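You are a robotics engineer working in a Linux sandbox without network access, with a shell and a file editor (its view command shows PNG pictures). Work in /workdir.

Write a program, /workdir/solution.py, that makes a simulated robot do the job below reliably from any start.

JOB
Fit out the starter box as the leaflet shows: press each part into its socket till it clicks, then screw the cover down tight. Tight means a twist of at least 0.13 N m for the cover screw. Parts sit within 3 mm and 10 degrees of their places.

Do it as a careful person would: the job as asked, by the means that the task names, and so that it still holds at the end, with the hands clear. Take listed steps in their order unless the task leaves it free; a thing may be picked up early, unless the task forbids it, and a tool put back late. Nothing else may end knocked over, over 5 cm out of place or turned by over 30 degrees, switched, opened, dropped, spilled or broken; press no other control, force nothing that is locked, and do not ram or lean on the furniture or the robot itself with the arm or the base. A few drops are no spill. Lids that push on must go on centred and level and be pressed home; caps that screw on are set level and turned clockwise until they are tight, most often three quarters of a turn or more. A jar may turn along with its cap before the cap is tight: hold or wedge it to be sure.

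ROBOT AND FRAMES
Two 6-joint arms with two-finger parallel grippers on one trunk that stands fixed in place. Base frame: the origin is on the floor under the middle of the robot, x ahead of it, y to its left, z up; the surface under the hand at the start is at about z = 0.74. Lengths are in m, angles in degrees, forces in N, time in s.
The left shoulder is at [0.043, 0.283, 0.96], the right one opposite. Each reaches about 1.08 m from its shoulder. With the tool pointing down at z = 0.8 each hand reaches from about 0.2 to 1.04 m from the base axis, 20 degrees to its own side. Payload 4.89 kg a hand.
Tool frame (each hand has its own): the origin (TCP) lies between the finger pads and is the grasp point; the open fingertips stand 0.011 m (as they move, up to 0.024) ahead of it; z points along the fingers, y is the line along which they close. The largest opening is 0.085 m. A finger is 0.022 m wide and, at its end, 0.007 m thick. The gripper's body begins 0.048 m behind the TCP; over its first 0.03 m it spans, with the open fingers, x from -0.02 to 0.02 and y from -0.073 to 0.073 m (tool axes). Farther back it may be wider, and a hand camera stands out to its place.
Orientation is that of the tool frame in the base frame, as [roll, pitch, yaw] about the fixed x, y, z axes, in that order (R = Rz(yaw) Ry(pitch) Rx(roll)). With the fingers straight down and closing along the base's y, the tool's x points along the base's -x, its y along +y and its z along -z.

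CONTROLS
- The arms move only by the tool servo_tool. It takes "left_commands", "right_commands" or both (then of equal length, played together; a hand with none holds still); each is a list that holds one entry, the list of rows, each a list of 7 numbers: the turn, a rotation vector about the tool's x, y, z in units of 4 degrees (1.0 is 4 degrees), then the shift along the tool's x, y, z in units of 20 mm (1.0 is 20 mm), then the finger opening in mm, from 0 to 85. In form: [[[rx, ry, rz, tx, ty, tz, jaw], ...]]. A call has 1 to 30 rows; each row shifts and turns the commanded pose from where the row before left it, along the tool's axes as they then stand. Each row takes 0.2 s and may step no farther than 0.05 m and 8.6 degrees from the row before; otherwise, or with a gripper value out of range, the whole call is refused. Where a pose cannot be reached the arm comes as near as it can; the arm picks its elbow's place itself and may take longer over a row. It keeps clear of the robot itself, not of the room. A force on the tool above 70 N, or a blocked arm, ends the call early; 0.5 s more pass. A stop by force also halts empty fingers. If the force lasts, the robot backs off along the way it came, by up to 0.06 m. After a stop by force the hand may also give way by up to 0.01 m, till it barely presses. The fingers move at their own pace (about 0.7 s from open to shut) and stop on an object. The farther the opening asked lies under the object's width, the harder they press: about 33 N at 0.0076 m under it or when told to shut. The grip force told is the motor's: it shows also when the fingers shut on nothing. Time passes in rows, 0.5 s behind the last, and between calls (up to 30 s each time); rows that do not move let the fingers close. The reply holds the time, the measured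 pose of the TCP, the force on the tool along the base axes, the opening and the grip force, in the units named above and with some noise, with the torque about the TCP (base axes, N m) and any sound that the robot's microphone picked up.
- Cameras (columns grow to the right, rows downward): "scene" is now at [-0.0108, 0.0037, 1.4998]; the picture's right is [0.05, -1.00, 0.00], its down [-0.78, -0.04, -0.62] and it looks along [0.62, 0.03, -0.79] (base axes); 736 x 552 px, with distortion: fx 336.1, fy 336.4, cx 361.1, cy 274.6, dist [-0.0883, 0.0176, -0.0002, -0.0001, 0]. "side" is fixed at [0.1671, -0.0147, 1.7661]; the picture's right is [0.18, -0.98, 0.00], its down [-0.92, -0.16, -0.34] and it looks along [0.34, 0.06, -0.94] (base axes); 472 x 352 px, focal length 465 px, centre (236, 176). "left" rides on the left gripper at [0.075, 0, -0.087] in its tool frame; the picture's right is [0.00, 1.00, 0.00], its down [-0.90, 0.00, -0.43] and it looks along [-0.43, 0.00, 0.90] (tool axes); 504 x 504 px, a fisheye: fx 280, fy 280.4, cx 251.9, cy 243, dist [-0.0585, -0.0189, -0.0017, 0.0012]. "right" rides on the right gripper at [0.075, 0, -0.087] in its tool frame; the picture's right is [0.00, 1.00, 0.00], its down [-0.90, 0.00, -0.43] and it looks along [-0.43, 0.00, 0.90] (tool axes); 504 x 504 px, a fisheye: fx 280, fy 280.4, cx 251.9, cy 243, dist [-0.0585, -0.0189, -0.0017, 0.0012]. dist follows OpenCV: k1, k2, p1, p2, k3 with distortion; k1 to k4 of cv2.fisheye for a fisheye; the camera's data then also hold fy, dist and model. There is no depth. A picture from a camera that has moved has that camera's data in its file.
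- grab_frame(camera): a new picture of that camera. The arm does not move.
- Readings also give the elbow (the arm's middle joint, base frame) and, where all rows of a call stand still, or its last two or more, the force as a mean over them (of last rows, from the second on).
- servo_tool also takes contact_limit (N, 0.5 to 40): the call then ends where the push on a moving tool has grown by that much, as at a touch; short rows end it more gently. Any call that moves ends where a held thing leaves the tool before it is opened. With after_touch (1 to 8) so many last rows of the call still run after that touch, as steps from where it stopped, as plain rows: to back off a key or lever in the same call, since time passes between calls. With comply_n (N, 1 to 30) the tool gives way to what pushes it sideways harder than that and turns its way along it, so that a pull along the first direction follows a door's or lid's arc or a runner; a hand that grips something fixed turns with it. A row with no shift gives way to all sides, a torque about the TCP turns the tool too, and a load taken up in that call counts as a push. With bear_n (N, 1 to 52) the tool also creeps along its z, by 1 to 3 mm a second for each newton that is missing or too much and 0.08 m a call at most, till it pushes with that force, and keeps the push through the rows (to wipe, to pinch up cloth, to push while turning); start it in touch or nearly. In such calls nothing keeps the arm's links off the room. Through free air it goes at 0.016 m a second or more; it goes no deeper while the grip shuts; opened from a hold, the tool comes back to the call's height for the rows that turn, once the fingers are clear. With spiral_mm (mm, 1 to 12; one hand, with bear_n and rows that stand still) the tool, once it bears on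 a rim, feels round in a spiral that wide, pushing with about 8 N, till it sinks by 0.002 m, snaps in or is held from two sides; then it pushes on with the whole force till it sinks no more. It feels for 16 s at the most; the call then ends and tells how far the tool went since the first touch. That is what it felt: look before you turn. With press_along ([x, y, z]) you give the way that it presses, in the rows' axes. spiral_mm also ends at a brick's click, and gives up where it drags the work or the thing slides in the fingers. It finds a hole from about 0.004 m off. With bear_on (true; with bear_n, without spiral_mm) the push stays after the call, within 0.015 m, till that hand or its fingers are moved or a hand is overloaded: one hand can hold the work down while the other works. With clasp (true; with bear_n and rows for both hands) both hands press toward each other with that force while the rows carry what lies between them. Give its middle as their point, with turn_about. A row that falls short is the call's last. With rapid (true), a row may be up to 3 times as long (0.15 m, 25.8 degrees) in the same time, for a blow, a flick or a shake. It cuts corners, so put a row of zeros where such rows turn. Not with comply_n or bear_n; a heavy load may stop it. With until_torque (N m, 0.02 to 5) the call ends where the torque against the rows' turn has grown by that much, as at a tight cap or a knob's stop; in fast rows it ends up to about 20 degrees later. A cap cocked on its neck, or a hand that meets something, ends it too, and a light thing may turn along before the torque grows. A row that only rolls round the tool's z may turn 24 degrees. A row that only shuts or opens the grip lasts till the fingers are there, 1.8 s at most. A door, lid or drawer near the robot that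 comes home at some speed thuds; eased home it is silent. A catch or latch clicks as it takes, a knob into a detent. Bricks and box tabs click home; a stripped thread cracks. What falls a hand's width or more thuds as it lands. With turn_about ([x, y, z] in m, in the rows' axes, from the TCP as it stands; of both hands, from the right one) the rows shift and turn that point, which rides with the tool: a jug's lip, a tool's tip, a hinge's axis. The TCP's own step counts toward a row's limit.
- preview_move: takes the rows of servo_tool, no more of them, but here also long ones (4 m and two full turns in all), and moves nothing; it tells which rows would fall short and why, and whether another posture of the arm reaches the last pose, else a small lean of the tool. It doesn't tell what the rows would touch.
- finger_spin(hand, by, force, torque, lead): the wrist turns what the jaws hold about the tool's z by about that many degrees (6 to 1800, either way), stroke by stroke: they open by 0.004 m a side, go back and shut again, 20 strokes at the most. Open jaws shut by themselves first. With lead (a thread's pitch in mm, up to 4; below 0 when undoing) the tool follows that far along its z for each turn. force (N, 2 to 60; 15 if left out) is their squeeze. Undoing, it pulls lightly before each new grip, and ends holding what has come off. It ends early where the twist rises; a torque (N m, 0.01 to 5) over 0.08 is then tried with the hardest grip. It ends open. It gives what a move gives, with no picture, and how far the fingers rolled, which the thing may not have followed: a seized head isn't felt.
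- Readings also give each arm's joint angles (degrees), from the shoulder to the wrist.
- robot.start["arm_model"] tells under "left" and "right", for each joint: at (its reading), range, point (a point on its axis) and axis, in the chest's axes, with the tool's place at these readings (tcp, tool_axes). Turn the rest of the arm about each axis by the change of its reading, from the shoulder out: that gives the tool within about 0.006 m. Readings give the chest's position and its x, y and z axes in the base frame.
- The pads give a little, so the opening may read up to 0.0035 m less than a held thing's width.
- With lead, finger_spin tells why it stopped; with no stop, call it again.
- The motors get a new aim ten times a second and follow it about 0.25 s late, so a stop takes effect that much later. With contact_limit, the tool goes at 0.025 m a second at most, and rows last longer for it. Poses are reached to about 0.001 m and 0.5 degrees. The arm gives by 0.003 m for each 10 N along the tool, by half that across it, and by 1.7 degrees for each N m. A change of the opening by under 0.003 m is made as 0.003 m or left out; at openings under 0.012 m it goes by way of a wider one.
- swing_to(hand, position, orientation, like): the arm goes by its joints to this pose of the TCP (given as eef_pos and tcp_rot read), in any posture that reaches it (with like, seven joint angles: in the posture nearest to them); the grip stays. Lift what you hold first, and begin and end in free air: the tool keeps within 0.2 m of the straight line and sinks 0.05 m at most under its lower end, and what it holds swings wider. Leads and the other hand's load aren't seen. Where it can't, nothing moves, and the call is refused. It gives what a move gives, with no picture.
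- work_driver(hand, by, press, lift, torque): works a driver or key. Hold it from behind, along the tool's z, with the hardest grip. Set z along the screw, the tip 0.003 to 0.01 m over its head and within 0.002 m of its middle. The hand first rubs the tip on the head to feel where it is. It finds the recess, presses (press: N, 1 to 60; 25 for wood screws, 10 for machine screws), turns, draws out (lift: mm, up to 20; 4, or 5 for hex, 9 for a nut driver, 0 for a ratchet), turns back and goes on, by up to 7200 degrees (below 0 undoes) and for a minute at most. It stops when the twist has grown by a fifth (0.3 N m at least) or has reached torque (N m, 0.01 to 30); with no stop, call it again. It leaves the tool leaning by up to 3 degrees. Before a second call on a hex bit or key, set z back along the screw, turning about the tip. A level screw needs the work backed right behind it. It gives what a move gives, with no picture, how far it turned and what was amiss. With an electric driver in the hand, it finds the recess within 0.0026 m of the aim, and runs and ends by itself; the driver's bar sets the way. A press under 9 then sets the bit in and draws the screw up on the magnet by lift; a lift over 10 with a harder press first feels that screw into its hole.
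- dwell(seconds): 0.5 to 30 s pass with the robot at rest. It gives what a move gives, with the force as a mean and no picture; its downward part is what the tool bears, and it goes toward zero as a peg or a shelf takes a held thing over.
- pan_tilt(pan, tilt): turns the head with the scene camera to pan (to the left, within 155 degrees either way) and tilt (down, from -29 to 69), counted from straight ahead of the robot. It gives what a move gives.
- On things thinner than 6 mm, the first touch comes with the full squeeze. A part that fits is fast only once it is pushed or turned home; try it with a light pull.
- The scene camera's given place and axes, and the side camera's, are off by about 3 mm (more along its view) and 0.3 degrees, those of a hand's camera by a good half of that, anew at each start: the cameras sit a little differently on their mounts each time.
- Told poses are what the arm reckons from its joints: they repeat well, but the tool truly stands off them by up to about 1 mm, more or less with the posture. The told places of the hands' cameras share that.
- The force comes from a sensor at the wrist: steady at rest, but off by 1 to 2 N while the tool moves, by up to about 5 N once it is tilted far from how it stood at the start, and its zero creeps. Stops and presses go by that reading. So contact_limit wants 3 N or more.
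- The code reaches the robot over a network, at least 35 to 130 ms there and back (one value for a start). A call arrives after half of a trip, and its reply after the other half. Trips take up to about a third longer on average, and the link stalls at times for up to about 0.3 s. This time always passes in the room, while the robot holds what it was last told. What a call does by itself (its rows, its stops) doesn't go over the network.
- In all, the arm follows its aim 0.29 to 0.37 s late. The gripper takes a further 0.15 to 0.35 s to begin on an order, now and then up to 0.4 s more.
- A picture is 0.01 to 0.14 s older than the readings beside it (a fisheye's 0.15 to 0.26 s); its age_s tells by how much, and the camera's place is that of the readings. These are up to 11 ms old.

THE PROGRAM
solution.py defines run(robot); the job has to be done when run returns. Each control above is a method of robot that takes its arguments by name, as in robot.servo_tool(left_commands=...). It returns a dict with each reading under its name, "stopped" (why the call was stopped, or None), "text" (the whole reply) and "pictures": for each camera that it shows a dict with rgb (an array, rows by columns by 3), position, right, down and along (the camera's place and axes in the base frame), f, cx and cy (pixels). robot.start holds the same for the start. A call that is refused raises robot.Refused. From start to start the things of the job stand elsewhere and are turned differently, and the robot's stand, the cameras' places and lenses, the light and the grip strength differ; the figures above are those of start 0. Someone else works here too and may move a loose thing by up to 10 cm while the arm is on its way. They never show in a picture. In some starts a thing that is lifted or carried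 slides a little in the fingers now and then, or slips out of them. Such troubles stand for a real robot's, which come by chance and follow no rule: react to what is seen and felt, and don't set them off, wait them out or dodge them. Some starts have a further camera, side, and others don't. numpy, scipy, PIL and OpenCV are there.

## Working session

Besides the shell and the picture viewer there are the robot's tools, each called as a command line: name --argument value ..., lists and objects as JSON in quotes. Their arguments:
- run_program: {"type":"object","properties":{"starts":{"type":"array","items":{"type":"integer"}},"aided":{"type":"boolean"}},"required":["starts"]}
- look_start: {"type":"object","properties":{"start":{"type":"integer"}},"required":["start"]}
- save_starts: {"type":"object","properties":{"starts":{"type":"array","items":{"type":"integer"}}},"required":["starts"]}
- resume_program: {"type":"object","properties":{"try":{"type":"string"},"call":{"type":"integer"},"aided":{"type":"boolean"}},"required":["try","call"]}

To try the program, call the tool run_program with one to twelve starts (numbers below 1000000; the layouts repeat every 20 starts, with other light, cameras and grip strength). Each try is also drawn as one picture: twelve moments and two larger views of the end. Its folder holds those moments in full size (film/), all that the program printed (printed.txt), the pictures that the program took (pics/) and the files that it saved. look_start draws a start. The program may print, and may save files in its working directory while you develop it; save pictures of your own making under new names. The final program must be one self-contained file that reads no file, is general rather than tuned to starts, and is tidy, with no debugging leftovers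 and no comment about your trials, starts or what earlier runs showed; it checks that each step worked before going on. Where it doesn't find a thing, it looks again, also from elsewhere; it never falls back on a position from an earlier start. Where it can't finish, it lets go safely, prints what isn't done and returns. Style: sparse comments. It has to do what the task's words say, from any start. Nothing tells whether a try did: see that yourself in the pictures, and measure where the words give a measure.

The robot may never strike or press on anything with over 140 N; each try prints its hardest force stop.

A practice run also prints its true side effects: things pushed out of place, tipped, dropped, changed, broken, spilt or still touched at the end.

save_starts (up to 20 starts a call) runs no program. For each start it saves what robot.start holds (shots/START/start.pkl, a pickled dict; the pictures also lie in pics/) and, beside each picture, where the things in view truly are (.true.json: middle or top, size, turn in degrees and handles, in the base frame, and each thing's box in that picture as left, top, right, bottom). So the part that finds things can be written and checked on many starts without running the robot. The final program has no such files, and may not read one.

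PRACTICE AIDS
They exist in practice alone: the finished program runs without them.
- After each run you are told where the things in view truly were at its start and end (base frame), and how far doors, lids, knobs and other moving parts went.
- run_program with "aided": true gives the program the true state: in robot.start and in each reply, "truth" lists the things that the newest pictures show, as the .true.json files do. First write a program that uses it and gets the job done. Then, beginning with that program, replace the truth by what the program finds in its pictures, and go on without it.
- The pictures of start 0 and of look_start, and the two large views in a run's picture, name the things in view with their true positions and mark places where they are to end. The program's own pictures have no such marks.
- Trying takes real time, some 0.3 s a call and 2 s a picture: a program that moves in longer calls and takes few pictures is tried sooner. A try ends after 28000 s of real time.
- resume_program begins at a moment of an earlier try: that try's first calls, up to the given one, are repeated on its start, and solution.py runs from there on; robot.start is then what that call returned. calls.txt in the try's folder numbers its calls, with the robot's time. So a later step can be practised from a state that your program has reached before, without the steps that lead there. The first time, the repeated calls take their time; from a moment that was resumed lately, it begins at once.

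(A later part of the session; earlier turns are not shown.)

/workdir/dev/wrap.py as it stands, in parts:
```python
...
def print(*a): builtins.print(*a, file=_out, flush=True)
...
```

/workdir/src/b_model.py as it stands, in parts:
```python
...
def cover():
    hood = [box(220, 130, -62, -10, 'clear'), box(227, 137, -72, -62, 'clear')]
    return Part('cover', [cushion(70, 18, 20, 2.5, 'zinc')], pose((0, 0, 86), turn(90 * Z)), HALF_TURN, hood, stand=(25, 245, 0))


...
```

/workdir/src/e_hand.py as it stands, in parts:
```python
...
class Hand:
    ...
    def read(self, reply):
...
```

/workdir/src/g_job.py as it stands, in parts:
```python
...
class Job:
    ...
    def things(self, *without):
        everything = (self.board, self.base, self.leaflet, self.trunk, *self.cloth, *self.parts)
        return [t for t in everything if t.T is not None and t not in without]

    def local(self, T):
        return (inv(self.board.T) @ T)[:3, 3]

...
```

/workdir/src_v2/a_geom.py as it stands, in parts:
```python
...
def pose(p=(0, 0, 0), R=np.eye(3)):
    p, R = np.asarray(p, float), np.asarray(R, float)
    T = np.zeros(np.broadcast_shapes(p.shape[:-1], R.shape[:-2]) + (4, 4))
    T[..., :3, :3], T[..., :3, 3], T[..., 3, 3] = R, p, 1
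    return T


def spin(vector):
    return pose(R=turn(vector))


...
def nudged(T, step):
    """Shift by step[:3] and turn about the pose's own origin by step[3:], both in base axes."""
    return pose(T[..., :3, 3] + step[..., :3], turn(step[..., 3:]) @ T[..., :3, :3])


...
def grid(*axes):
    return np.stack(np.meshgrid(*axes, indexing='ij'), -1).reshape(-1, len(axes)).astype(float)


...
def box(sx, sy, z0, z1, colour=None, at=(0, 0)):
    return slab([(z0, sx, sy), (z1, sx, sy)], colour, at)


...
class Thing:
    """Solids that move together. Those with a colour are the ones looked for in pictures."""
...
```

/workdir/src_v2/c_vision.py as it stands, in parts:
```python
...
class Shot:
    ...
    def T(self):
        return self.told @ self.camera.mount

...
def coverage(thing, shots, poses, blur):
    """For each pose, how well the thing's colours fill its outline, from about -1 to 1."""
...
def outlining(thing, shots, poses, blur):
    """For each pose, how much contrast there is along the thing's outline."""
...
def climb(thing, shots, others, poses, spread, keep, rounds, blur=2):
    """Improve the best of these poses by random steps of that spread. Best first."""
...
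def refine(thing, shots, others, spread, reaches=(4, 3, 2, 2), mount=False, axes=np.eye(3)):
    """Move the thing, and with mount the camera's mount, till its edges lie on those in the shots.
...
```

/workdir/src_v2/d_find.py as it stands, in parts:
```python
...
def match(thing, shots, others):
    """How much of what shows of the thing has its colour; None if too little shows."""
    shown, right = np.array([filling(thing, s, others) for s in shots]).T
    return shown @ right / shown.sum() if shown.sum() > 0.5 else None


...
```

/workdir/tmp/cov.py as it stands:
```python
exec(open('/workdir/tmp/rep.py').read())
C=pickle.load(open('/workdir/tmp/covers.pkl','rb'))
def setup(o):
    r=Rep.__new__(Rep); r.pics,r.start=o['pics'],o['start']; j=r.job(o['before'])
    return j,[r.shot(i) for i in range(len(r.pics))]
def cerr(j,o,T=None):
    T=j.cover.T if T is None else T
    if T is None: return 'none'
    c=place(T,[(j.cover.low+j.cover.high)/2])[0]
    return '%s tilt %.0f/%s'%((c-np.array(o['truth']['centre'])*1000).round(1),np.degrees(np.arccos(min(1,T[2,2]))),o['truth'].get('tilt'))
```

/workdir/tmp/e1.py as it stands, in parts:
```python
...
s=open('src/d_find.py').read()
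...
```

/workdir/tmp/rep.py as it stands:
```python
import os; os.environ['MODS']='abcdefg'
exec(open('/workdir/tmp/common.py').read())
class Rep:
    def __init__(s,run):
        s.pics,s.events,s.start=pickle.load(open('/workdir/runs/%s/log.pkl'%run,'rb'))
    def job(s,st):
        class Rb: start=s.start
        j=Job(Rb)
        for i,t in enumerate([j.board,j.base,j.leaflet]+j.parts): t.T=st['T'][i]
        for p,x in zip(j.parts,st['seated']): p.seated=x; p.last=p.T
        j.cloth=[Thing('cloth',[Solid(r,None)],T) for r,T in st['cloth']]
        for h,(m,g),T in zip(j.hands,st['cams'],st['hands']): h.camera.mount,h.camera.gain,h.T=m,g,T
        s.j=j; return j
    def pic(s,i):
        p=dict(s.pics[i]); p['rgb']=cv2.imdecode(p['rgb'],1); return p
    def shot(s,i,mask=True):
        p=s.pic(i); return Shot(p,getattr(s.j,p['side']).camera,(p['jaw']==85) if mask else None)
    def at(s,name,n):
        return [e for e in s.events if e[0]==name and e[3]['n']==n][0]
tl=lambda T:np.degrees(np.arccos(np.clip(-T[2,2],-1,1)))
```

View /workdir/tmp/a.png

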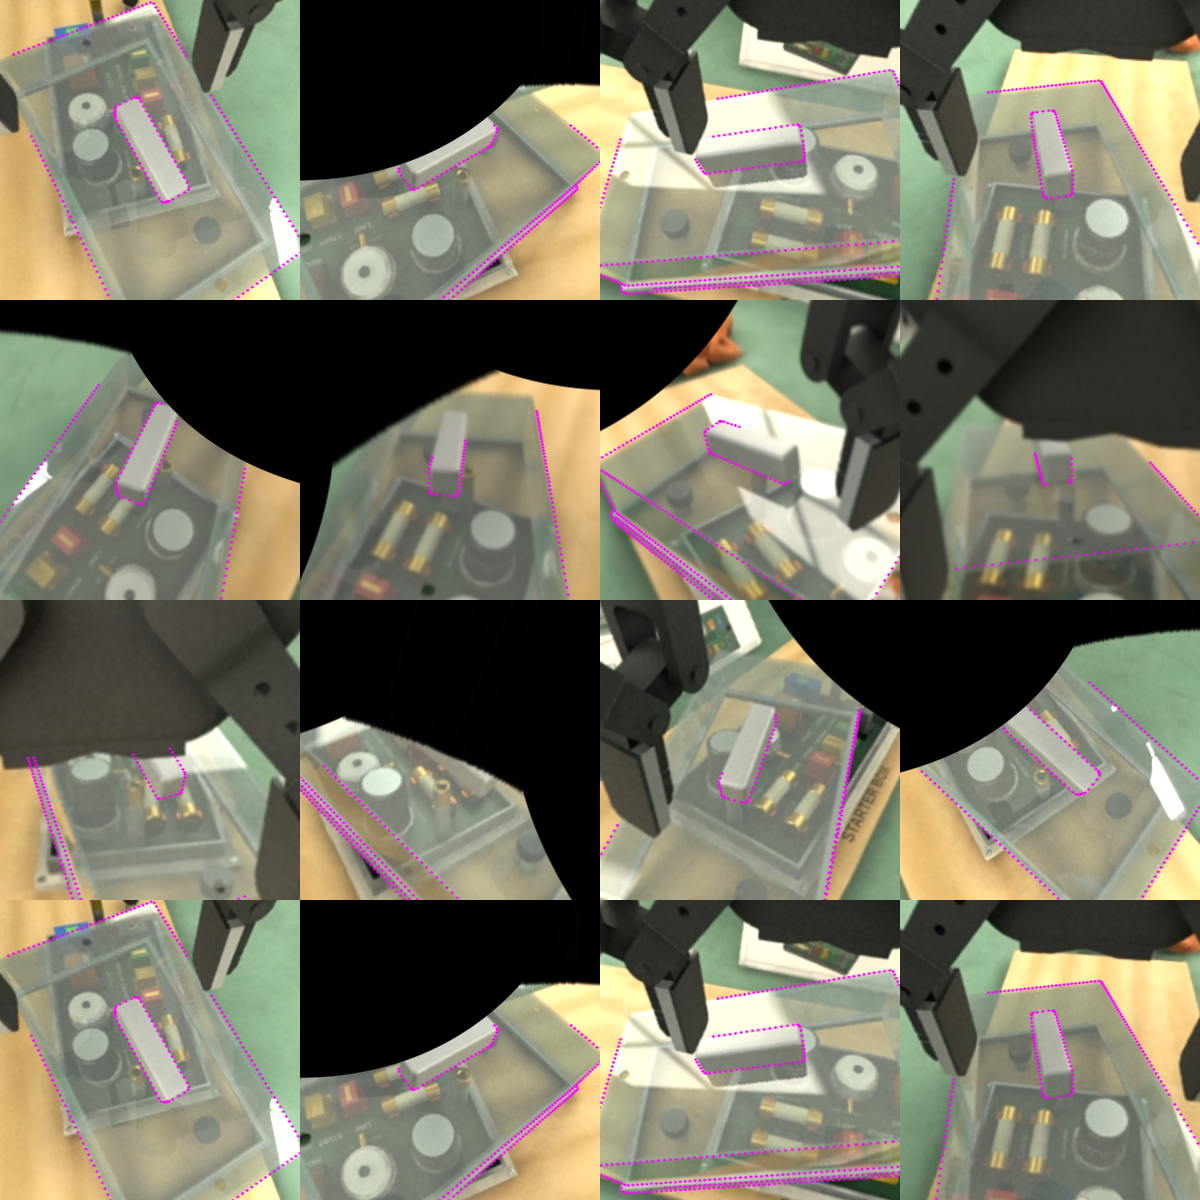

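```bash
cd /workdir && cat > tmp/t53.py <<'E'
exec(open('/workdir/tmp/cov.py').read())
def fit_cover(cover, shots, others, guesses):
    handle, results = cover.body, []
    for handle.T in guesses:
        share = refine(handle, shots, [], [4, 4, 4, 3, 5, 3], (7, 5, 3, 2, 2))
        results.append((share * (match(handle, shots, []) or 0), handle.T))
    quality, best = max(results, key=lambda r: r[0])
    results = []
    for cover.T in best @ spin(np.arange(-30, 31, 5)[:, None] * X):
        results.append((refine(cover, shots, others, [0.3, 0.3, 0.3, 2, 2, 0.5], (4, 3, 2)), cover.T))
    share, cover.T = max(results, key=lambda r: r[0])
    global DBG; DBG='%.2f %.2f'%(quality,share)
    return np.sqrt(quality * share)
sel=[o for o in C if o['wide']]
for o in sel[-20:-8]+sel[-3:]:
    j,shots=setup(o); x,y,_=j.local(pose(np.mean([s.eye for s in shots],0))); x+=17
    h=np.array(o['truth']['centre'])*1000+31*Z
    if np.linalg.norm((j.local(pose(h))-(x,y,0))[:2])>200: continue
    t=time.time(); cv=j.cover; handle=Thing("",[box(69,17,-9.5,9.5,"zinc")]); others=j.things(cv)
    start=j.board.T@pose((x,y,72))
    tile=grid(np.arange(-15,17,10),np.arange(-15,17,10),[-5,5],[0],[0],np.arange(0,180,15))
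    P=np.array([climb(handle,shots,[],nudged(start,tile+(a,b,c,0,0,0)),np.array([4,4,4,3,6,6]),2,8,3)[0] for a,b,c in grid(np.arange(-120,121,40),np.arange(-120,121,40),np.arange(-10,70,20))])
    t1=time.time()-t
    m=coverage(handle,shots,P,1)+2*outlining(handle,shots,P,1); P=P[np.argsort(-m)]; m=np.sort(m)[::-1]
    d=np.linalg.norm(P[:,:3,3]-h,axis=1)
    print(o['run'],o['n'],'%.0f %.0f'%(x,y),'%.0fs'%t1, np.flatnonzero(d<14), d[d<14].round())
    t=time.time(); q=fit_cover(cv,shots,others,P[:60]); print('    %.2f'%q,DBG,cerr(j,o),'%.1fs'%(time.time()-t))
E
timeout 560 python tmp/t53.py
```

```text
028_start26 8 26 245 13s [0 1 9] [0. 2. 8.]
    0.60 0.61 0.58 [ 0.3  0.3 -1.6] tilt 0/0 2.3s
028_start28 8 25 245 13s [ 0  1  8 11 15] [ 2.  1.  9. 11.  9.]
    0.57 0.58 0.55 [-0.1  0.4 -1.9] tilt 0/0 2.2s
029_start24 9 12 106 12s [0 1 2 3] [8. 8. 9. 9.]
    0.58 0.60 0.56 [ 1.2  0.5 -0.1] tilt 13/14 2.5s
030_start24 9 6 61 13s [ 0 25 35 39] [ 5. 12. 10. 11.]
    0.60 0.61 0.58 [ 1.1 -0.   0. ] tilt 12/12 2.7s
030_start24 13 15 -59 13s [] []
    0.19 0.27 0.14 [ 60.2 -50.9  -8.5] tilt 23/12 2.7s
030_start24 29 25 244 13s [] []
    0.26 0.30 0.22 [21.8 16.   1.9] tilt 30/12 2.4s
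030_start24 37 6 61 12s [ 2 24 32 50] [ 6. 13. 11. 11.]
    0.61 0.63 0.60 [ 1.2 -0.1 -0.2] tilt 12/12 2.6s
030_start24 41 15 -59 13s [] []
    0.21 0.28 0.16 [-36.3 -98.7 -32.3] tilt 19/12 2.7s
030_start24 197 25 245 13s [] []
    0.24 0.32 0.17 [ 49.6  21.9 -18.4] tilt 14/12 2.7s
030_start24 249 25 244 13s [] []
    0.24 0.30 0.19 [ 15.7  39.  -12.6] tilt 9/12 2.4s
030_start24 357 25 245 13s [] []
    0.23 0.32 0.16 [ 50.7  21.6 -18.5] tilt 13/12 2.3s
```

```bash
cd /workdir && wc -l src/*.py && cat src/a_geom.py src/b_model.py src/c_vision.py
```

```text
  209 src/a_geom.py
  114 src/b_model.py
  245 src/c_vision.py
  176 src/d_find.py
  175 src/e_hand.py
   88 src/f_plan.py
  546 src/g_job.py
 1553 total
"""Fit out the starter box: press the parts into their sockets, put the cover on, screw it down.

Lengths are in mm and poses are 4 x 4 matrices in the robot's base frame.
"""
from collections import namedtuple
from functools import cache

import cv2
import numpy as np
from scipy.linalg import block_diag, inv
from scipy.ndimage import gaussian_filter
from scipy.spatial.transform import Rotation

X, Y, Z = np.eye(3)
RNG = np.random.default_rng(1)


# ---------------------------------------------------------------- geometry

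def unit(v):
    return v / (np.linalg.norm(v, axis=-1, keepdims=True) + 1e-12)


def turn(vector):
    """Rotation matrices for rotation vectors in degrees."""
    vector = np.asarray(vector, float)
    return Rotation.from_rotvec(vector.reshape(-1, 3), degrees=True).as_matrix().reshape(vector.shape + (3,))


def angle(a, b):
    return np.degrees(np.arccos(np.clip(((a[..., :3, :3] * b[..., :3, :3]).sum((-1, -2)) - 1) / 2, -1, 1)))


def pose(p=(0, 0, 0), R=np.eye(3)):
    p, R = np.asarray(p, float), np.asarray(R, float)
    T = np.zeros(np.broadcast_shapes(p.shape[:-1], R.shape[:-2]) + (4, 4))
    T[..., :3, :3], T[..., :3, 3], T[..., 3, 3] = R, p, 1
    return T


def spin(vector):
    return pose(R=turn(vector))


def raised(T, height):
    return pose(height * Z) @ T


def nudged(T, step):
    """Shift by step[:3] and turn about the pose's own origin by step[3:], both in base axes."""
    return pose(T[..., :3, 3] + step[..., :3], turn(step[..., 3:]) @ T[..., :3, :3])


def place(T, points):
    return np.asarray(points, float) @ np.swapaxes(T[..., :3, :3], -1, -2) + T[..., None, :3, 3]


def grid(*axes):
    return np.stack(np.meshgrid(*axes, indexing='ij'), -1).reshape(-1, len(axes)).astype(float)


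def mids(length, step):
    n = max(1, int(round(length / step)))
    return (np.arange(n) + 0.5) / n


class Solid:
    """A convex body spanned by stacked rings of corners."""

    def __init__(self, rings, colour):
        self.rings, self.colour = np.array(rings, float), colour
        self.corners = self.rings.reshape(-1, 3)
        r, after = self.rings, np.roll(self.rings, -1, 1)
        side = unit(np.cross(after[1:] - r[:-1], r[1:] - after[:-1]))
        cap = unit(np.cross(r[0, 1] - r[0, 0], r[0, 2] - r[0, 1]))
        self.normals = np.vstack([side.reshape(-1, 3), -cap, cap])
        self.offsets = (self.corners @ self.normals.T).max(0)
        self.low, self.high = self.corners.min(0), self.corners.max(0)
        bands = np.concatenate([[side[0] * 0 - cap], side, [side[0] * 0 + cap]])
        self.edges = np.concatenate([np.stack(e, -2).reshape(-1, 4, 3) for e in (
            (r, after, bands[:-1], bands[1:]), (r[:-1], r[1:], side, np.roll(side, 1, 1)))])
        self.quads = list(np.stack([r[:-1], after[:-1], after[1:], r[1:]], -2).reshape(-1, 4, 3))
        for ring in (r[0, ::-1], r[-1]):
            fan = [np.array([ring.mean(0), a, b, ring.mean(0)]) for a, b in zip(ring, np.roll(ring, -1, 0))]
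            self.quads += [ring] if len(ring) == 4 else fan

    def at(self, T):
        return Solid(place(T, self.rings), self.colour)

    def gap(self, points):
        return (points @ self.normals.T - self.offsets).max(-1)

    def hides(self, points, eye, grow):
        a, b = points @ self.normals.T - self.offsets - grow, self.normals @ eye - self.offsets - grow
        t = a / (a - b + 1e-12)
        return ~((a > 0) & (b > 0)).any(1) & (np.where(a > 0, t, 0).max(1) < np.where(b > 0, t, 1).min(1))

    def skin(self, step):
        """Points all over the surface, and their outward normals scaled by area."""
        points, normals = [], []
        for a, b, c, d in self.quads:
            u, v = grid(mids(np.linalg.norm(b - a), step), mids(np.linalg.norm(c - b), step)).T[..., None]
            points.append(a + u * (b - a) + v * (d - a) + u * v * (a - b + c - d))
            normals.append(np.cross(b - a + v * (a - b + c - d), d - a + u * (a - b + c - d)) / len(u))
        return np.vstack(points), np.vstack(normals)

    def wire(self, step):
        """Points along the edges, each with its stretch of the edge and the normals of its two faces."""
        rows = []
        for a, b, n, m in self.edges:
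            us = mids(np.linalg.norm(b - a), step)
            rows += [(a + u * (b - a), (b - a) / len(us), n, m) for u in us]
        return np.array(rows)


def slab(levels, colour=None, at=(0, 0)):
    """Rectangular solid from (z, length along x, length along y) levels."""
    signs = np.array([[1, -1], [1, 1], [-1, 1], [-1, -1]]) / 2
    return Solid([np.c_[signs * (sx, sy) + at, [z] * 4] for z, sx, sy in levels], colour)


def box(sx, sy, z0, z1, colour=None, at=(0, 0)):
    return slab([(z0, sx, sy), (z1, sx, sy)], colour, at)


def cushion(sx, sy, sz, r, colour):
    """Box about the origin with its edges rounded to radius r."""
    a = np.radians(grid(np.arange(0, 360, 90), [0, 45, 90]).sum(1))
    corners = np.repeat([[1, 1], [-1, 1], [-1, -1], [1, -1]], 3, 0) * (sx / 2 - r, sy / 2 - r)
    return Solid([np.c_[corners + r * np.cos(b) * np.c_[np.cos(a), np.sin(a)], [np.sign(b) * (sz / 2 - r) + r * np.sin(b)] * 12]
                  for b in np.radians([-80, -45, -0.01, 0.01, 45, 80])], colour)


def lathe(levels, colour=None, at=(0, 0), n=24):
    """Round solid from (z, radius) levels."""
    a = np.arange(n) * 2 * np.pi / n
    return Solid([np.c_[r * np.cos(a) + at[0], r * np.sin(a) + at[1], [z] * n] for z, r in levels], colour)


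def rod(r, z0, z1, colour=None, at=(0, 0), n=24):
    return lathe([(z0, r), (z1, r)], colour, at, n)


class Thing:
    """Solids that move together. Those with a colour are the ones looked for in pictures."""

    def __init__(self, name, solids, T=None):
        self.name, self.solids, self.T = name, solids, T
        self.marks = [s for s in solids if s.colour]
        self.corners = np.vstack([s.corners for s in solids])
        self.low, self.high, self.size = self.corners.min(0), self.corners.max(0), np.linalg.norm(self.corners, axis=1).max()

    @cache
    def shell(self):
        return np.vstack([s.skin(max(3, self.size / 15))[0] for s in self.solids] + [s.corners for s in self.solids])

    @cache
    def wire(self, step):
        return np.concatenate([s.wire(step) for s in self.marks])

    @cache
    def patches(self):
        """Each colour with the points and normals of the outer surface that has it."""
        parts = {}
        for solid in (s for s in self.marks if s.colour != 'clear'):
            points, normals = solid.skin(max(4.5, np.linalg.norm(solid.high - solid.low) / 16))
            free = np.all([s.gap(points + unit(normals)) > 0 for s in self.solids], 0)
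            parts.setdefault(solid.colour, []).append(np.c_[points, normals][free])
        return [(colour, *np.hsplit(np.vstack(rows), 2)) for colour, rows in parts.items()]


def inside(columns, low, high):
    x, y, z = columns
    return np.flatnonzero((z < high[2]) & (z > low[2]) & (x > low[0]) & (x < high[0]) & (y > low[1]) & (y < high[1]))


def gap(things, points, most=10):
    """How far each point is from the nearest thing (negative inside), up to most."""
    flat = np.ascontiguousarray(points.reshape(-1, 3).T)
    out = np.full(flat.shape[1], float(most))
    low, high = flat.min(1, initial=1e9) - most, flat.max(1, initial=-1e9) + most
    for thing in things:
        R, p = thing.T[:3, :3], thing.T[:3, 3]
        if (p + thing.size > low).all() and (p - thing.size < high).all():
            local = R.T @ flat - (R.T @ p)[:, None]
            near = inside(local, thing.low - most, thing.high + most)
            local = local[:, near]
            for s in thing.solids if len(near) else ():
                k = inside(local, s.low - most, s.high + most)
                if len(k):
                    out[near[k]] = np.minimum(out[near[k]], (s.normals @ local[:, k] - s.offsets[:, None]).max(0))
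    return out.reshape(points.shape[:-1])


def hidden(things, points, eye, grow=0.0):
    out = np.zeros(len(points), bool)
    for thing in things if len(points) else ():
        R, p = thing.T[:3, :3], thing.T[:3, 3]
        local, e = (points - p) @ R, (eye - p) @ R
        ray = e - local
        length = (ray * ray).sum(1)
        for s in thing.solids:
            to = (s.low + s.high) / 2 - local
            miss = to - ray * np.clip((to * ray).sum(1) / length, 0, 1)[:, None]
            near = np.flatnonzero(~out & ((miss * miss).sum(1) < (np.linalg.norm(s.high - s.low) / 2 + 2) ** 2))
            if len(near):
                out[near] = s.hides(local[near], e, grow)
    return out


# ---------------------------------------------------------------- the kit
# The base's and the board's origin is the middle of the base, on the board's top.

TABLE, FLOOR, POST = -17, 12, 72
CLIPS = [(-44.6, 58.2), (-15.2, 58.2)]
CRADLES = [(25, -262), (25, -316)]
HOLDERS = [(-47, 147), (-47, -155)]
HOLES = [(0, 98), (0, -98)]


def socket(sx, sy, rim, colour, at):
    return [box(sx + 6.6, sy + 6.6, FLOOR, rim, colour, at), box(sx + 0.6, sy + 0.6, rim, rim + 0.05, 'pcb', at)]


def ring(r, colour, at):
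    return [rod(r + 3.7, FLOOR, 22, colour, at, 32), rod(r + 0.4, 22, 22.05, 'pcb', at, 32)]


def base_solids():
    solids = [box(124, 214, 0, FLOOR, 'pcb'), box(138, 228, 0, FLOOR - 1)]
    for side in (-1, 1):
        solids += [box(3, 220, FLOOR, 22, 'white', (63.5 * side, 0)), box(130, 3, FLOOR, 22, 'white', (0, 108.5 * side))]
        for x, y in CLIPS:
            solids += [box(21, 9, FLOOR, 26, at=(x, y + 19.5 * side)), box(12, 3, FLOOR, 24, at=(x, y + 27.3 * side))]
    for at in HOLES:
        solids += [rod(6.3, FLOOR, 56, None, at, 12), rod(6.3, 56, POST, 'brass', at)]
    for y, colour in ((10, 'red'), (-18, 'yellow'), (-46, 'green')):
        solids += socket(20, 14, 20, colour, (-34, y))
    solids += socket(30, 16, 21, 'grey', (-33, -77)) + socket(36, 18, 21, 'grey', (30, -74))
    return solids + [box(38.3, 28.6, FLOOR, 21, 'grey', (28, -38))] + ring(17, 'white', (30, 64)) + ring(20, 'grey', (30, 10))


def board_solids():
    solids = [box(240, 700, TABLE, 0, 'wood', (25, 0)), box(900, 1500, TABLE - 30, TABLE, at=(50, 0)), box(144, 234, 0, 6)]
    solids += [box(900, 50, TABLE, 900, at=(50, -725)), box(50, 1500, TABLE, 900, at=(465, 0))]
    solids += [rod(7.5, 0, 15, None, at, 12) for at in HOLDERS]
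    return solids + [box(6, 20, 0, 9, at=(x + dx, y)) for dx in (-17, 17) for x, y in CRADLES]


def leaflet_solids():
    """The leaning sheet with its prop, and the strip of table that shows at its foot."""
    levels = [[(back, -210, z), (back, 210, z), (front, 210, z), (front, -210, z)] for z, front, back in ((0, -95, 96), (265, 50, 53))]
    return [Solid(levels, 'white'), box(30, 420, -1, 0, 'table', (-110, 0))]


def plug(sx, sy, height, colour):
    return slab([(-height / 2, sx - 1.6, sy - 1.6), (0.8 - height / 2, sx, sy), (height / 2, sx, sy)], colour)


def badge(x, sx, sy, z, beside, contrast):
    """Points on the mark at a part's top end, points beside it, and the least contrast between them."""
    mark = grid(x + np.linspace(-sx, sx, 7) / 2, np.linspace(-sy, sy, 3) / 2, [z])
    return mark, (mark + np.c_[beside, [0] * len(beside)][:, None]).reshape(-1, 3) if beside else None, contrast


HALF_TURN = spin([0 * Z, 180 * Z])
FULL_TURN = spin(np.arange(0, 360, 15)[:, None] * Z)
FLIPS = spin([0 * X, 180 * X])


class Part(Thing):
    """A loose thing, drawn upright about the middle of its first solid, by which it is gripped.

    The body is what its pose is fitted by, the trim tells its ends and sides apart. seat is its place in the base's
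    frame, twins are the turns that leave it alike, lean is how far the tool may lean when putting it there, and
    stand is where the board keeps it, if it has a place of its own.
    """

    def __init__(self, name, body, seat, twins, trim=(), mark=None, lean=2, stand=None):
        super().__init__(name, [*body, *trim])
        self.body, self.trim = Thing(name, body), Thing(name, trim) if trim else None
        self.seat, self.twins, self.mark, self.lean, self.stand = seat, twins, mark, lean, stand
        self.grips = [*body, *(s for s in trim if s.colour == body[0].colour)]
        self.half, self.round = body[0].high, len(body[0].rings[0]) > 12
        self.seated = self.pressed = False
        self.last, self.gripped, self.mishaps, self.decoys = None, 0, 0, []


def fuses():
    body = [rod(7, -13, 13, 'cream'), rod(7, 13, 25.5, 'brass'), rod(7, -25.5, -13, 'brass')]
    twins = (FULL_TURN[:, None] @ FLIPS).reshape(-1, 4, 4)
    return [Part('fuse', body, pose((*at, 23), turn(90 * X)), twins, lean=17) for at in CLIPS]


def plugs():
    def part(name, body, x, y, twins, trim=(), mark=None):
        return Part(name, [body], pose((x, y, FLOOR + body.high[2])), twins, trim, mark)

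    def jumper(colour, y, contrast):
        return part(colour + ' jumper', plug(20, 14, 24, colour), -34, y, HALF_TURN,
                    mark=badge(0, 10, 1.5, 12, [(0, 4.3), (0, -4.3)], contrast))

    keyed = HALF_TURN[:1]
    switch = lathe([(-14, 19.2), (-13.2, 19.9), (2, 19.9), (10, 18.4), (14, 14.5)], 'white', n=48)
    nipple = rod(2.5, 20, 32, 'brass', n=8).at(pose((0, 0, -4), turn(-90 * Y)))
    can = lathe([(-26, 16.2), (-25.2, 17), (24.6, 17), (26, 15.6)], 'black', n=24)
    return [jumper('green', -46, 0.2), jumper('yellow', -18, 0.1), jumper('red', 10, 0.2),
            part('breaker', plug(30, 16, 30, 'grey'), -33, -77, HALF_TURN, [rod(4, 17, 23, 'red', n=12)]),
            part('air switch', switch, 30, 10, keyed, [nipple], badge(0, 3, 3, 14, [(0, 9), (0, -9), (9, 0), (-9, 0)], 0.4)),
            part('capacitor', can, 30, 64, FULL_TURN, mark=badge(0, 16, 16, 26, [], 0.8)),
            part('relay', plug(28, 22, 36, 'orange'), 29.7, -38, keyed, [box(3.5, 4, -18, 18, 'orange', (-15.75, 0))],
                 badge(-8.5, 3, 8, 18, [(8.5, 0), (15, 0)], 0.3)),
            part('surge module', plug(36, 18, 42, 'blue'), 30, -74, HALF_TURN, mark=badge(0, 6, 7, 21, [(12, 0), (-12, 0)], 0.3))]


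def cover():
    hood = [box(220, 130, -62, -10, 'clear'), box(227, 137, -72, -62, 'clear')]
    return Part('cover', [cushion(70, 18, 20, 2.5, 'zinc')], pose((0, 0, 86), turn(90 * Z)), HALF_TURN, hood, stand=(25, 245, 0))


def screws():
    knob, shaft = rod(10.7, -6, 6, 'black'), rod(2.3, -21, -6, 'white', n=8)
    return [Part('screw', [knob], pose((*hole, 90)), FULL_TURN, [shaft], stand=(*holder, 2)) for hole, holder in zip(HOLES, HOLDERS)]

# ---------------------------------------------------------------- pictures

# name: (colour in full light, deepest shade, gloss)
PAINTS = {
    'wood': ((240, 195, 128), 0.3, 10), 'table': ((132, 161, 126), 0.15, 6), 'pcb': ((56, 103, 65), 0.3, 21),
    'red': ((248, 64, 54), 0.22, 32), 'yellow': ((280, 222, 35), 0.2, 45), 'green': ((86, 181, 88), 0.2, 26),
    'orange': ((272, 144, 36), 0.22, 24), 'blue': ((64, 110, 190), 0.22, 22), 'brass': ((228, 172, 60), 0.3, 24),
    'cream': ((284, 260, 209), 0.6, 12), 'white': ((275, 259, 235), 0.35, 18), 'grey': ((118, 116, 112), 0.3, 18),
    'black': ((73, 70, 64), 0.3, 18), 'zinc': ((230, 228, 220), 0.4, 10)}
GROUNDS = {'wood': (200, 165, 110), 'table': (118, 146, 118)}


def paint_tables():
    """For each paint, how well each of 64 x 64 x 64 colours speaks for it."""
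    density, n = {}, 200000
    for name, (colour, deepest, gloss) in PAINTS.items():
        shade = RNG.uniform(deepest, 1, (n, 1))
        bounce = np.exp((1 - shade) * RNG.random((n, 2)) @ [[0.17, 0, -0.28], [-0.14, 0, -0.1]])
        rgb = (shade * colour * bounce + RNG.exponential(gloss, (n, 1)) * (1, 0.96, 0.88)) * RNG.normal(1, 0.02, (n, 3))
        counts = np.bincount(np.clip(rgb / 5, 0, 63).astype(int) @ (4096, 64, 1), minlength=64 ** 3)
        density[name] = gaussian_filter(counts.reshape(64, 64, 64) / n, 0.5).ravel()
    rival = {name: d * (1.5 if name in GROUNDS else 0.15) for name, d in density.items()}
    total = sum(rival.values()) + 1e-6
    return {name: np.float32(d / (d + total - rival[name])) for name, d in density.items()}


PAINT_TABLES = paint_tables()


class Camera:
    """What is learnt about a camera: its colour gains and how it really sits on its mount."""

    def __init__(self):
        self.gain, self.mount = np.ones(3, np.float32), np.eye(4)


class Shot:
    def __init__(self, picture, camera, fingers=None):
        """fingers: whether the hand's fingers are wide open, to mask them; None for no mask."""
        u, _, vt = np.linalg.svd(np.array([picture['right'], picture['down'], picture['along']], float).T)
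        self.told, self.camera = pose(np.array(picture['position']) * 1000, u @ vt), camera
        self.focal = np.array([picture['f'], picture.get('fy', picture['f'])], np.float32)
        self.centre = np.array([picture['cx'], picture['cy']], np.float32)
        self.dist, self.fisheye = [float(k) for k in picture.get('dist', [0] * 4)], picture.get('model') == 'fisheye'
        self.rgb = cv2.GaussianBlur(picture['rgb'].astype(np.float32), (0, 0), 0.6)
        self.clear = np.zeros(self.rgb.shape[:2], np.float32)
        self.clear[2:-2, 2:-2] = 1
        if fingers is not None:
            v, u = np.indices(self.clear.shape)
            x, y = abs(u - self.centre[0]) / self.focal[0], (v - self.centre[1]) / self.focal[1]
            between = (x < 0.3) & (y + 0.9 * x < 0.74) & (y < 0.55) & fingers
            self.clear *= (np.hypot(x, y) < 0.92) & ((y < 0.12) | between)
        self.maps = {}

    @property
    def T(self):
        return self.told @ self.camera.mount

    @property
    def eye(self):
        return self.T[:3, 3]

    def project(self, points):
        T, k = self.T.astype(points.dtype), self.dist
        q = (points - T[:3, 3]) @ T[:3, :3]
        r = np.sqrt(q[..., 0] ** 2 + q[..., 1] ** 2) + 1e-6
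        a = np.minimum(np.arctan2(r, q[..., 2]), 1.2) if self.fisheye else np.minimum(r / np.maximum(q[..., 2], 1), 2)
        a2 = a * a
        a = a * (1 + a2 * (k[0] + a2 * (k[1] + (a2 * (k[2] + a2 * k[3]) if self.fisheye else 0))))
        return q[..., :2] * (a / r)[..., None] * self.focal + self.centre

    def colours(self, uv):
        return lookup(self.rgb, uv) * self.camera.gain

    def paint(self, name, blur=0):
        """How likely each pixel shows that paint; 0 where the hand or the lens's rim is."""
        if len(self.maps) > 10:
            self.maps.clear()
        if (name, blur) not in self.maps:
            if blur:
                image = cv2.GaussianBlur(self.paint(name), (0, 0), blur)
            else:
                cells = np.minimum(self.rgb * self.camera.gain / 5, 63).astype(np.int32)
                image = PAINT_TABLES[name][cells[..., 0] * 4096 + cells[..., 1] * 64 + cells[..., 2]] * self.clear
            self.maps[name, blur] = image
        return self.maps[name, blur]

    def ridges(self, blur):
        if blur not in self.maps:
            slope = np.sqrt(sum((cv2.Sobel(self.rgb * self.camera.gain, -1, dx, 1 - dx) ** 2).sum(2) for dx in (0, 1))) / 8
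            self.maps[blur] = cv2.GaussianBlur(slope / (slope + 14) * self.clear, (0, 0), blur)
        return self.maps[blur]

    def sees(self, points, things, grow=0.0):
        seen = lookup(self.clear, self.project(points)) > 0.99
        lifted = points[seen] + unit(self.eye - points[seen]) * 0.3
        seen[seen] = ~hidden(things, lifted, self.eye, grow)
        return seen


def lookup(image, uv):
    flat = np.asarray(uv, np.float32).reshape(-1, 2)
    padded = np.zeros((len(flat) // 256 + 1, 256, 2), np.float32)
    padded.reshape(-1, 2)[:len(flat)] = flat
    values = cv2.remap(image, padded, None, cv2.INTER_LINEAR)
    return values.reshape((-1,) + image.shape[2:])[:len(flat)].reshape(uv.shape[:-1] + image.shape[2:])


def balance(shots, points, things, paint):
    """Set the camera's gains so that these points of a known surface get its colour."""
    seen = np.vstack([lookup(s.rgb, s.project(points[s.sees(points, things)])) for s in shots])
    if len(seen) > 20:
        shots[0].camera.gain = np.float32(GROUNDS[paint] / np.median(seen, 0))
        for shot in shots:
            shot.maps.clear()


def coverage(thing, shots, poses, blur):
    """For each pose, how well the thing's colours fill its outline, from about -1 to 1."""
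    score, area = np.zeros(len(poses)), 0
    for colour, points, normals in thing.patches():
        points = place(poses, points).astype(np.float32)
        for shot in shots:
            towards = np.einsum('nij,ni->nj', poses[:, :3, :3], unit(shot.eye - poses[:, :3, 3]))
            values = lookup(2 * shot.paint(colour, blur) - shot.clear, shot.project(points))
            score += (np.maximum(towards @ normals.T, 0) * values).sum(1)
            area += np.linalg.norm(normals, axis=1).sum() / 4
    return score / area


def outlining(thing, shots, poses, blur):
    """For each pose, how much contrast there is along the thing's outline."""
    wire, score = thing.wire(max(5, thing.size / 12)), 0
    for shot in shots:
        towards = np.einsum('nij,ni->nj', poses[:, :3, :3], unit(shot.eye - poses[:, :3, 3]))
        i, k = np.nonzero((towards @ wire[:, 2].T) * (towards @ wire[:, 3].T) < 0)
        points = np.einsum('nij,nj->ni', poses[i, :3, :3], wire[k, 0]) + poses[i, :3, 3]
        values, lengths = lookup(shot.ridges(blur), shot.project(points.astype(np.float32))), np.linalg.norm(wire[k, 1], axis=1)
        score += np.bincount(i, values * lengths, len(poses)) / (np.bincount(i, lengths, len(poses)) + 1e-6)
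    return score / len(shots)


def climb(thing, shots, others, poses, spread, keep, rounds, blur=2):
    """Improve the best of these poses by random steps of that spread. Best first."""
    def merit(poses, blur):
        sunk = -gap(others, place(poses, thing.solids[0].corners[::1 + len(thing.solids[0].corners) // 24]), 0).min(1)
        return coverage(thing, shots, poses, blur) + 2 * outlining(thing, shots, poses, blur) - 0.04 * np.maximum(sunk - 2, 0)

    poses = poses[np.argsort(-np.concatenate([merit(poses[i:i + 600], blur) for i in range(0, len(poses), 600)]))[:keep]]
    for scale in np.geomspace(1, 0.15, rounds):
        steps = RNG.normal(size=(len(poses), 20, 6)) * spread * scale * (RNG.random((len(poses), 20, 6)) < 0.6)
        steps[:, 0] = 0
        tries = nudged(poses[:, None], steps)
        scores = merit(tries.reshape(-1, 4, 4), blur if scale > 0.5 else blur / 2).reshape(len(poses), -1)
        poses = tries[np.arange(len(poses)), scores.argmax(1)]
    return poses[np.argsort(-scores.max(1))]


def visible_edges(thing, shot, others):
    wire = thing.wire(max(2, thing.size / 40))
    points, (along, a, b) = place(thing.T, wire[:, 0]), np.moveaxis(wire[:, 1:] @ thing.T[:3, :3].T, 1, 0)
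    towards = unit(shot.eye - points)
    fa, fb = (a * towards).sum(1), (b * towards).sum(1)
    keep = (fa * fb < 0) | ((np.minimum(fa, fb) > 0.2) & ((a * b).sum(1) < 0.5))
    keep[keep] = shot.sees(points[keep] + unit(a + b)[keep] * 0.2, [thing]) & shot.sees(points[keep], others, -1)
    return points[keep], unit(along[keep])


def edge_offsets(shot, points, along, reach):
    """How many pixels off the nearest strong edge is, how strong, and how it moves with the point."""
    uv = shot.project(points)
    tangent = unit(shot.project(points + along * 0.1) - uv)
    normal = tangent[:, ::-1] * (1, -1)
    steps = np.arange(-reach - 1.5, reach + 1.6, 0.5)
    line = uv[:, None] + steps[:, None] * normal[:, None]
    profile = sum(shot.colours(line + k * tangent[:, None]) for k in (-1.2, 0, 1.2)) / 3
    slope = np.linalg.norm(profile[:, 4:] - profile[:, :-4], axis=2) / 2
    before, here, after = slope[:, :-2], slope[:, 1:-1], slope[:, 2:]
    steps = steps[3:-3]
    merit = np.sqrt(here) * ((here >= before) & (here > after)) * np.exp(-(steps / reach) ** 2)
    at = np.arange(len(points)), merit.argmax(1)
    fine = 0.25 * (after - before)[at] / np.maximum((2 * here - before - after)[at], 1e-6)
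    strength = np.clip((here[at] - 3) / 10, 0, 1) * (merit[at] > 0)
    moves = np.stack([((shot.project(points + 0.1 * e) - uv) * normal).sum(1) * 10 for e in np.eye(3)], 1)
    return steps[at[1]] + np.clip(fine, -0.25, 0.25), strength, moves


def refine(thing, shots, others, spread, reaches=(4, 3, 2, 2), mount=False, axes=np.eye(3)):
    """Move the thing, and with mount the camera's mount, till its edges lie on those in the shots.

    spread is how far the pose may be off along and about the axes. Returns the share of edges that match.
    """
    sigma = block_diag(axes, axes, np.eye(6)) * np.r_[spread, np.array([3, 3, 3, 0.3, 0.3, 0.3]) * mount]
    total, share = np.zeros(12), 0
    for reach in reaches:
        rows = []
        for shot in shots:
            points, along = visible_edges(thing, shot, others)
            if len(points):
                offset, strength, moves = edge_offsets(shot, points, along, reach)
                R = shot.T[:3, :3]
                rows.append(np.c_[offset, strength, moves, np.radians(np.cross(points - thing.T[:3, 3], moves)),
                                  -moves @ R, -np.radians(np.cross(points - shot.eye, moves)) @ R])
        if sum(len(r) for r in rows) < 12:
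            return 0
        rows = np.vstack(rows)
        offset, strength, J = rows[:, 0], rows[:, 1], rows[:, 2:] @ sigma
        step = np.zeros(12)
        for _ in range(5):
            weight = strength / (1 + ((offset - J @ step) / (0.25 * reach)) ** 2)
            step = np.linalg.solve(J.T * weight @ J + np.eye(12), J.T * weight @ offset - total)
        total += step
        share = np.mean(np.sqrt(strength) * np.exp(-((offset - J @ step) / 0.8) ** 2))
        thing.T = nudged(thing.T, (sigma @ step)[:6])
        if mount:
            shots[0].camera.mount = shots[0].camera.mount @ nudged(np.eye(4), (sigma @ step)[6:])
    return share


def calibrate(thing, shots):
    """Fit a level thing and the camera's mount together, from many starts. Returns the share of edges that match."""
    camera, start, results = shots[0].camera, thing.T, []
    for _ in range(40):
        camera.mount = nudged(np.eye(4), RNG.normal(size=6) * [2, 2, 2.5, 0.2, 0.2, 0.2])
        thing.T = nudged(start, RNG.normal(size=6) * [1.2, 1.2, 1.2, 0, 0, 0.2])
        share = refine(thing, shots, [], [5, 5, 3, 0, 0, 2], (6, 5, 4, 3, 2, 2, 2), mount=True)
        results.append((share, thing.T, camera.mount))
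        share, start, mount = max(results, key=lambda r: r[0])
    thing.T, camera.mount = start, mount
    return share


def filling(thing, shot, others):
    """How much of the thing shows in the shot, and how much of that has its colour."""
    shown = right = whole = 0
    for colour, points, normals in thing.patches():
        points = place(thing.T, points)
        weight = (normals @ thing.T[:3, :3].T * unit(shot.eye - points)).sum(1)
        points, weight = points[weight > 0], weight[weight > 0]
        seen = weight * (shot.sees(points, [thing]) & shot.sees(points, others, -1))
        whole, shown = whole + weight.sum(), shown + seen.sum()
        right += seen @ lookup(shot.paint(colour), shot.project(points))
    return shown / whole, right / max(shown, 1e-6)
```

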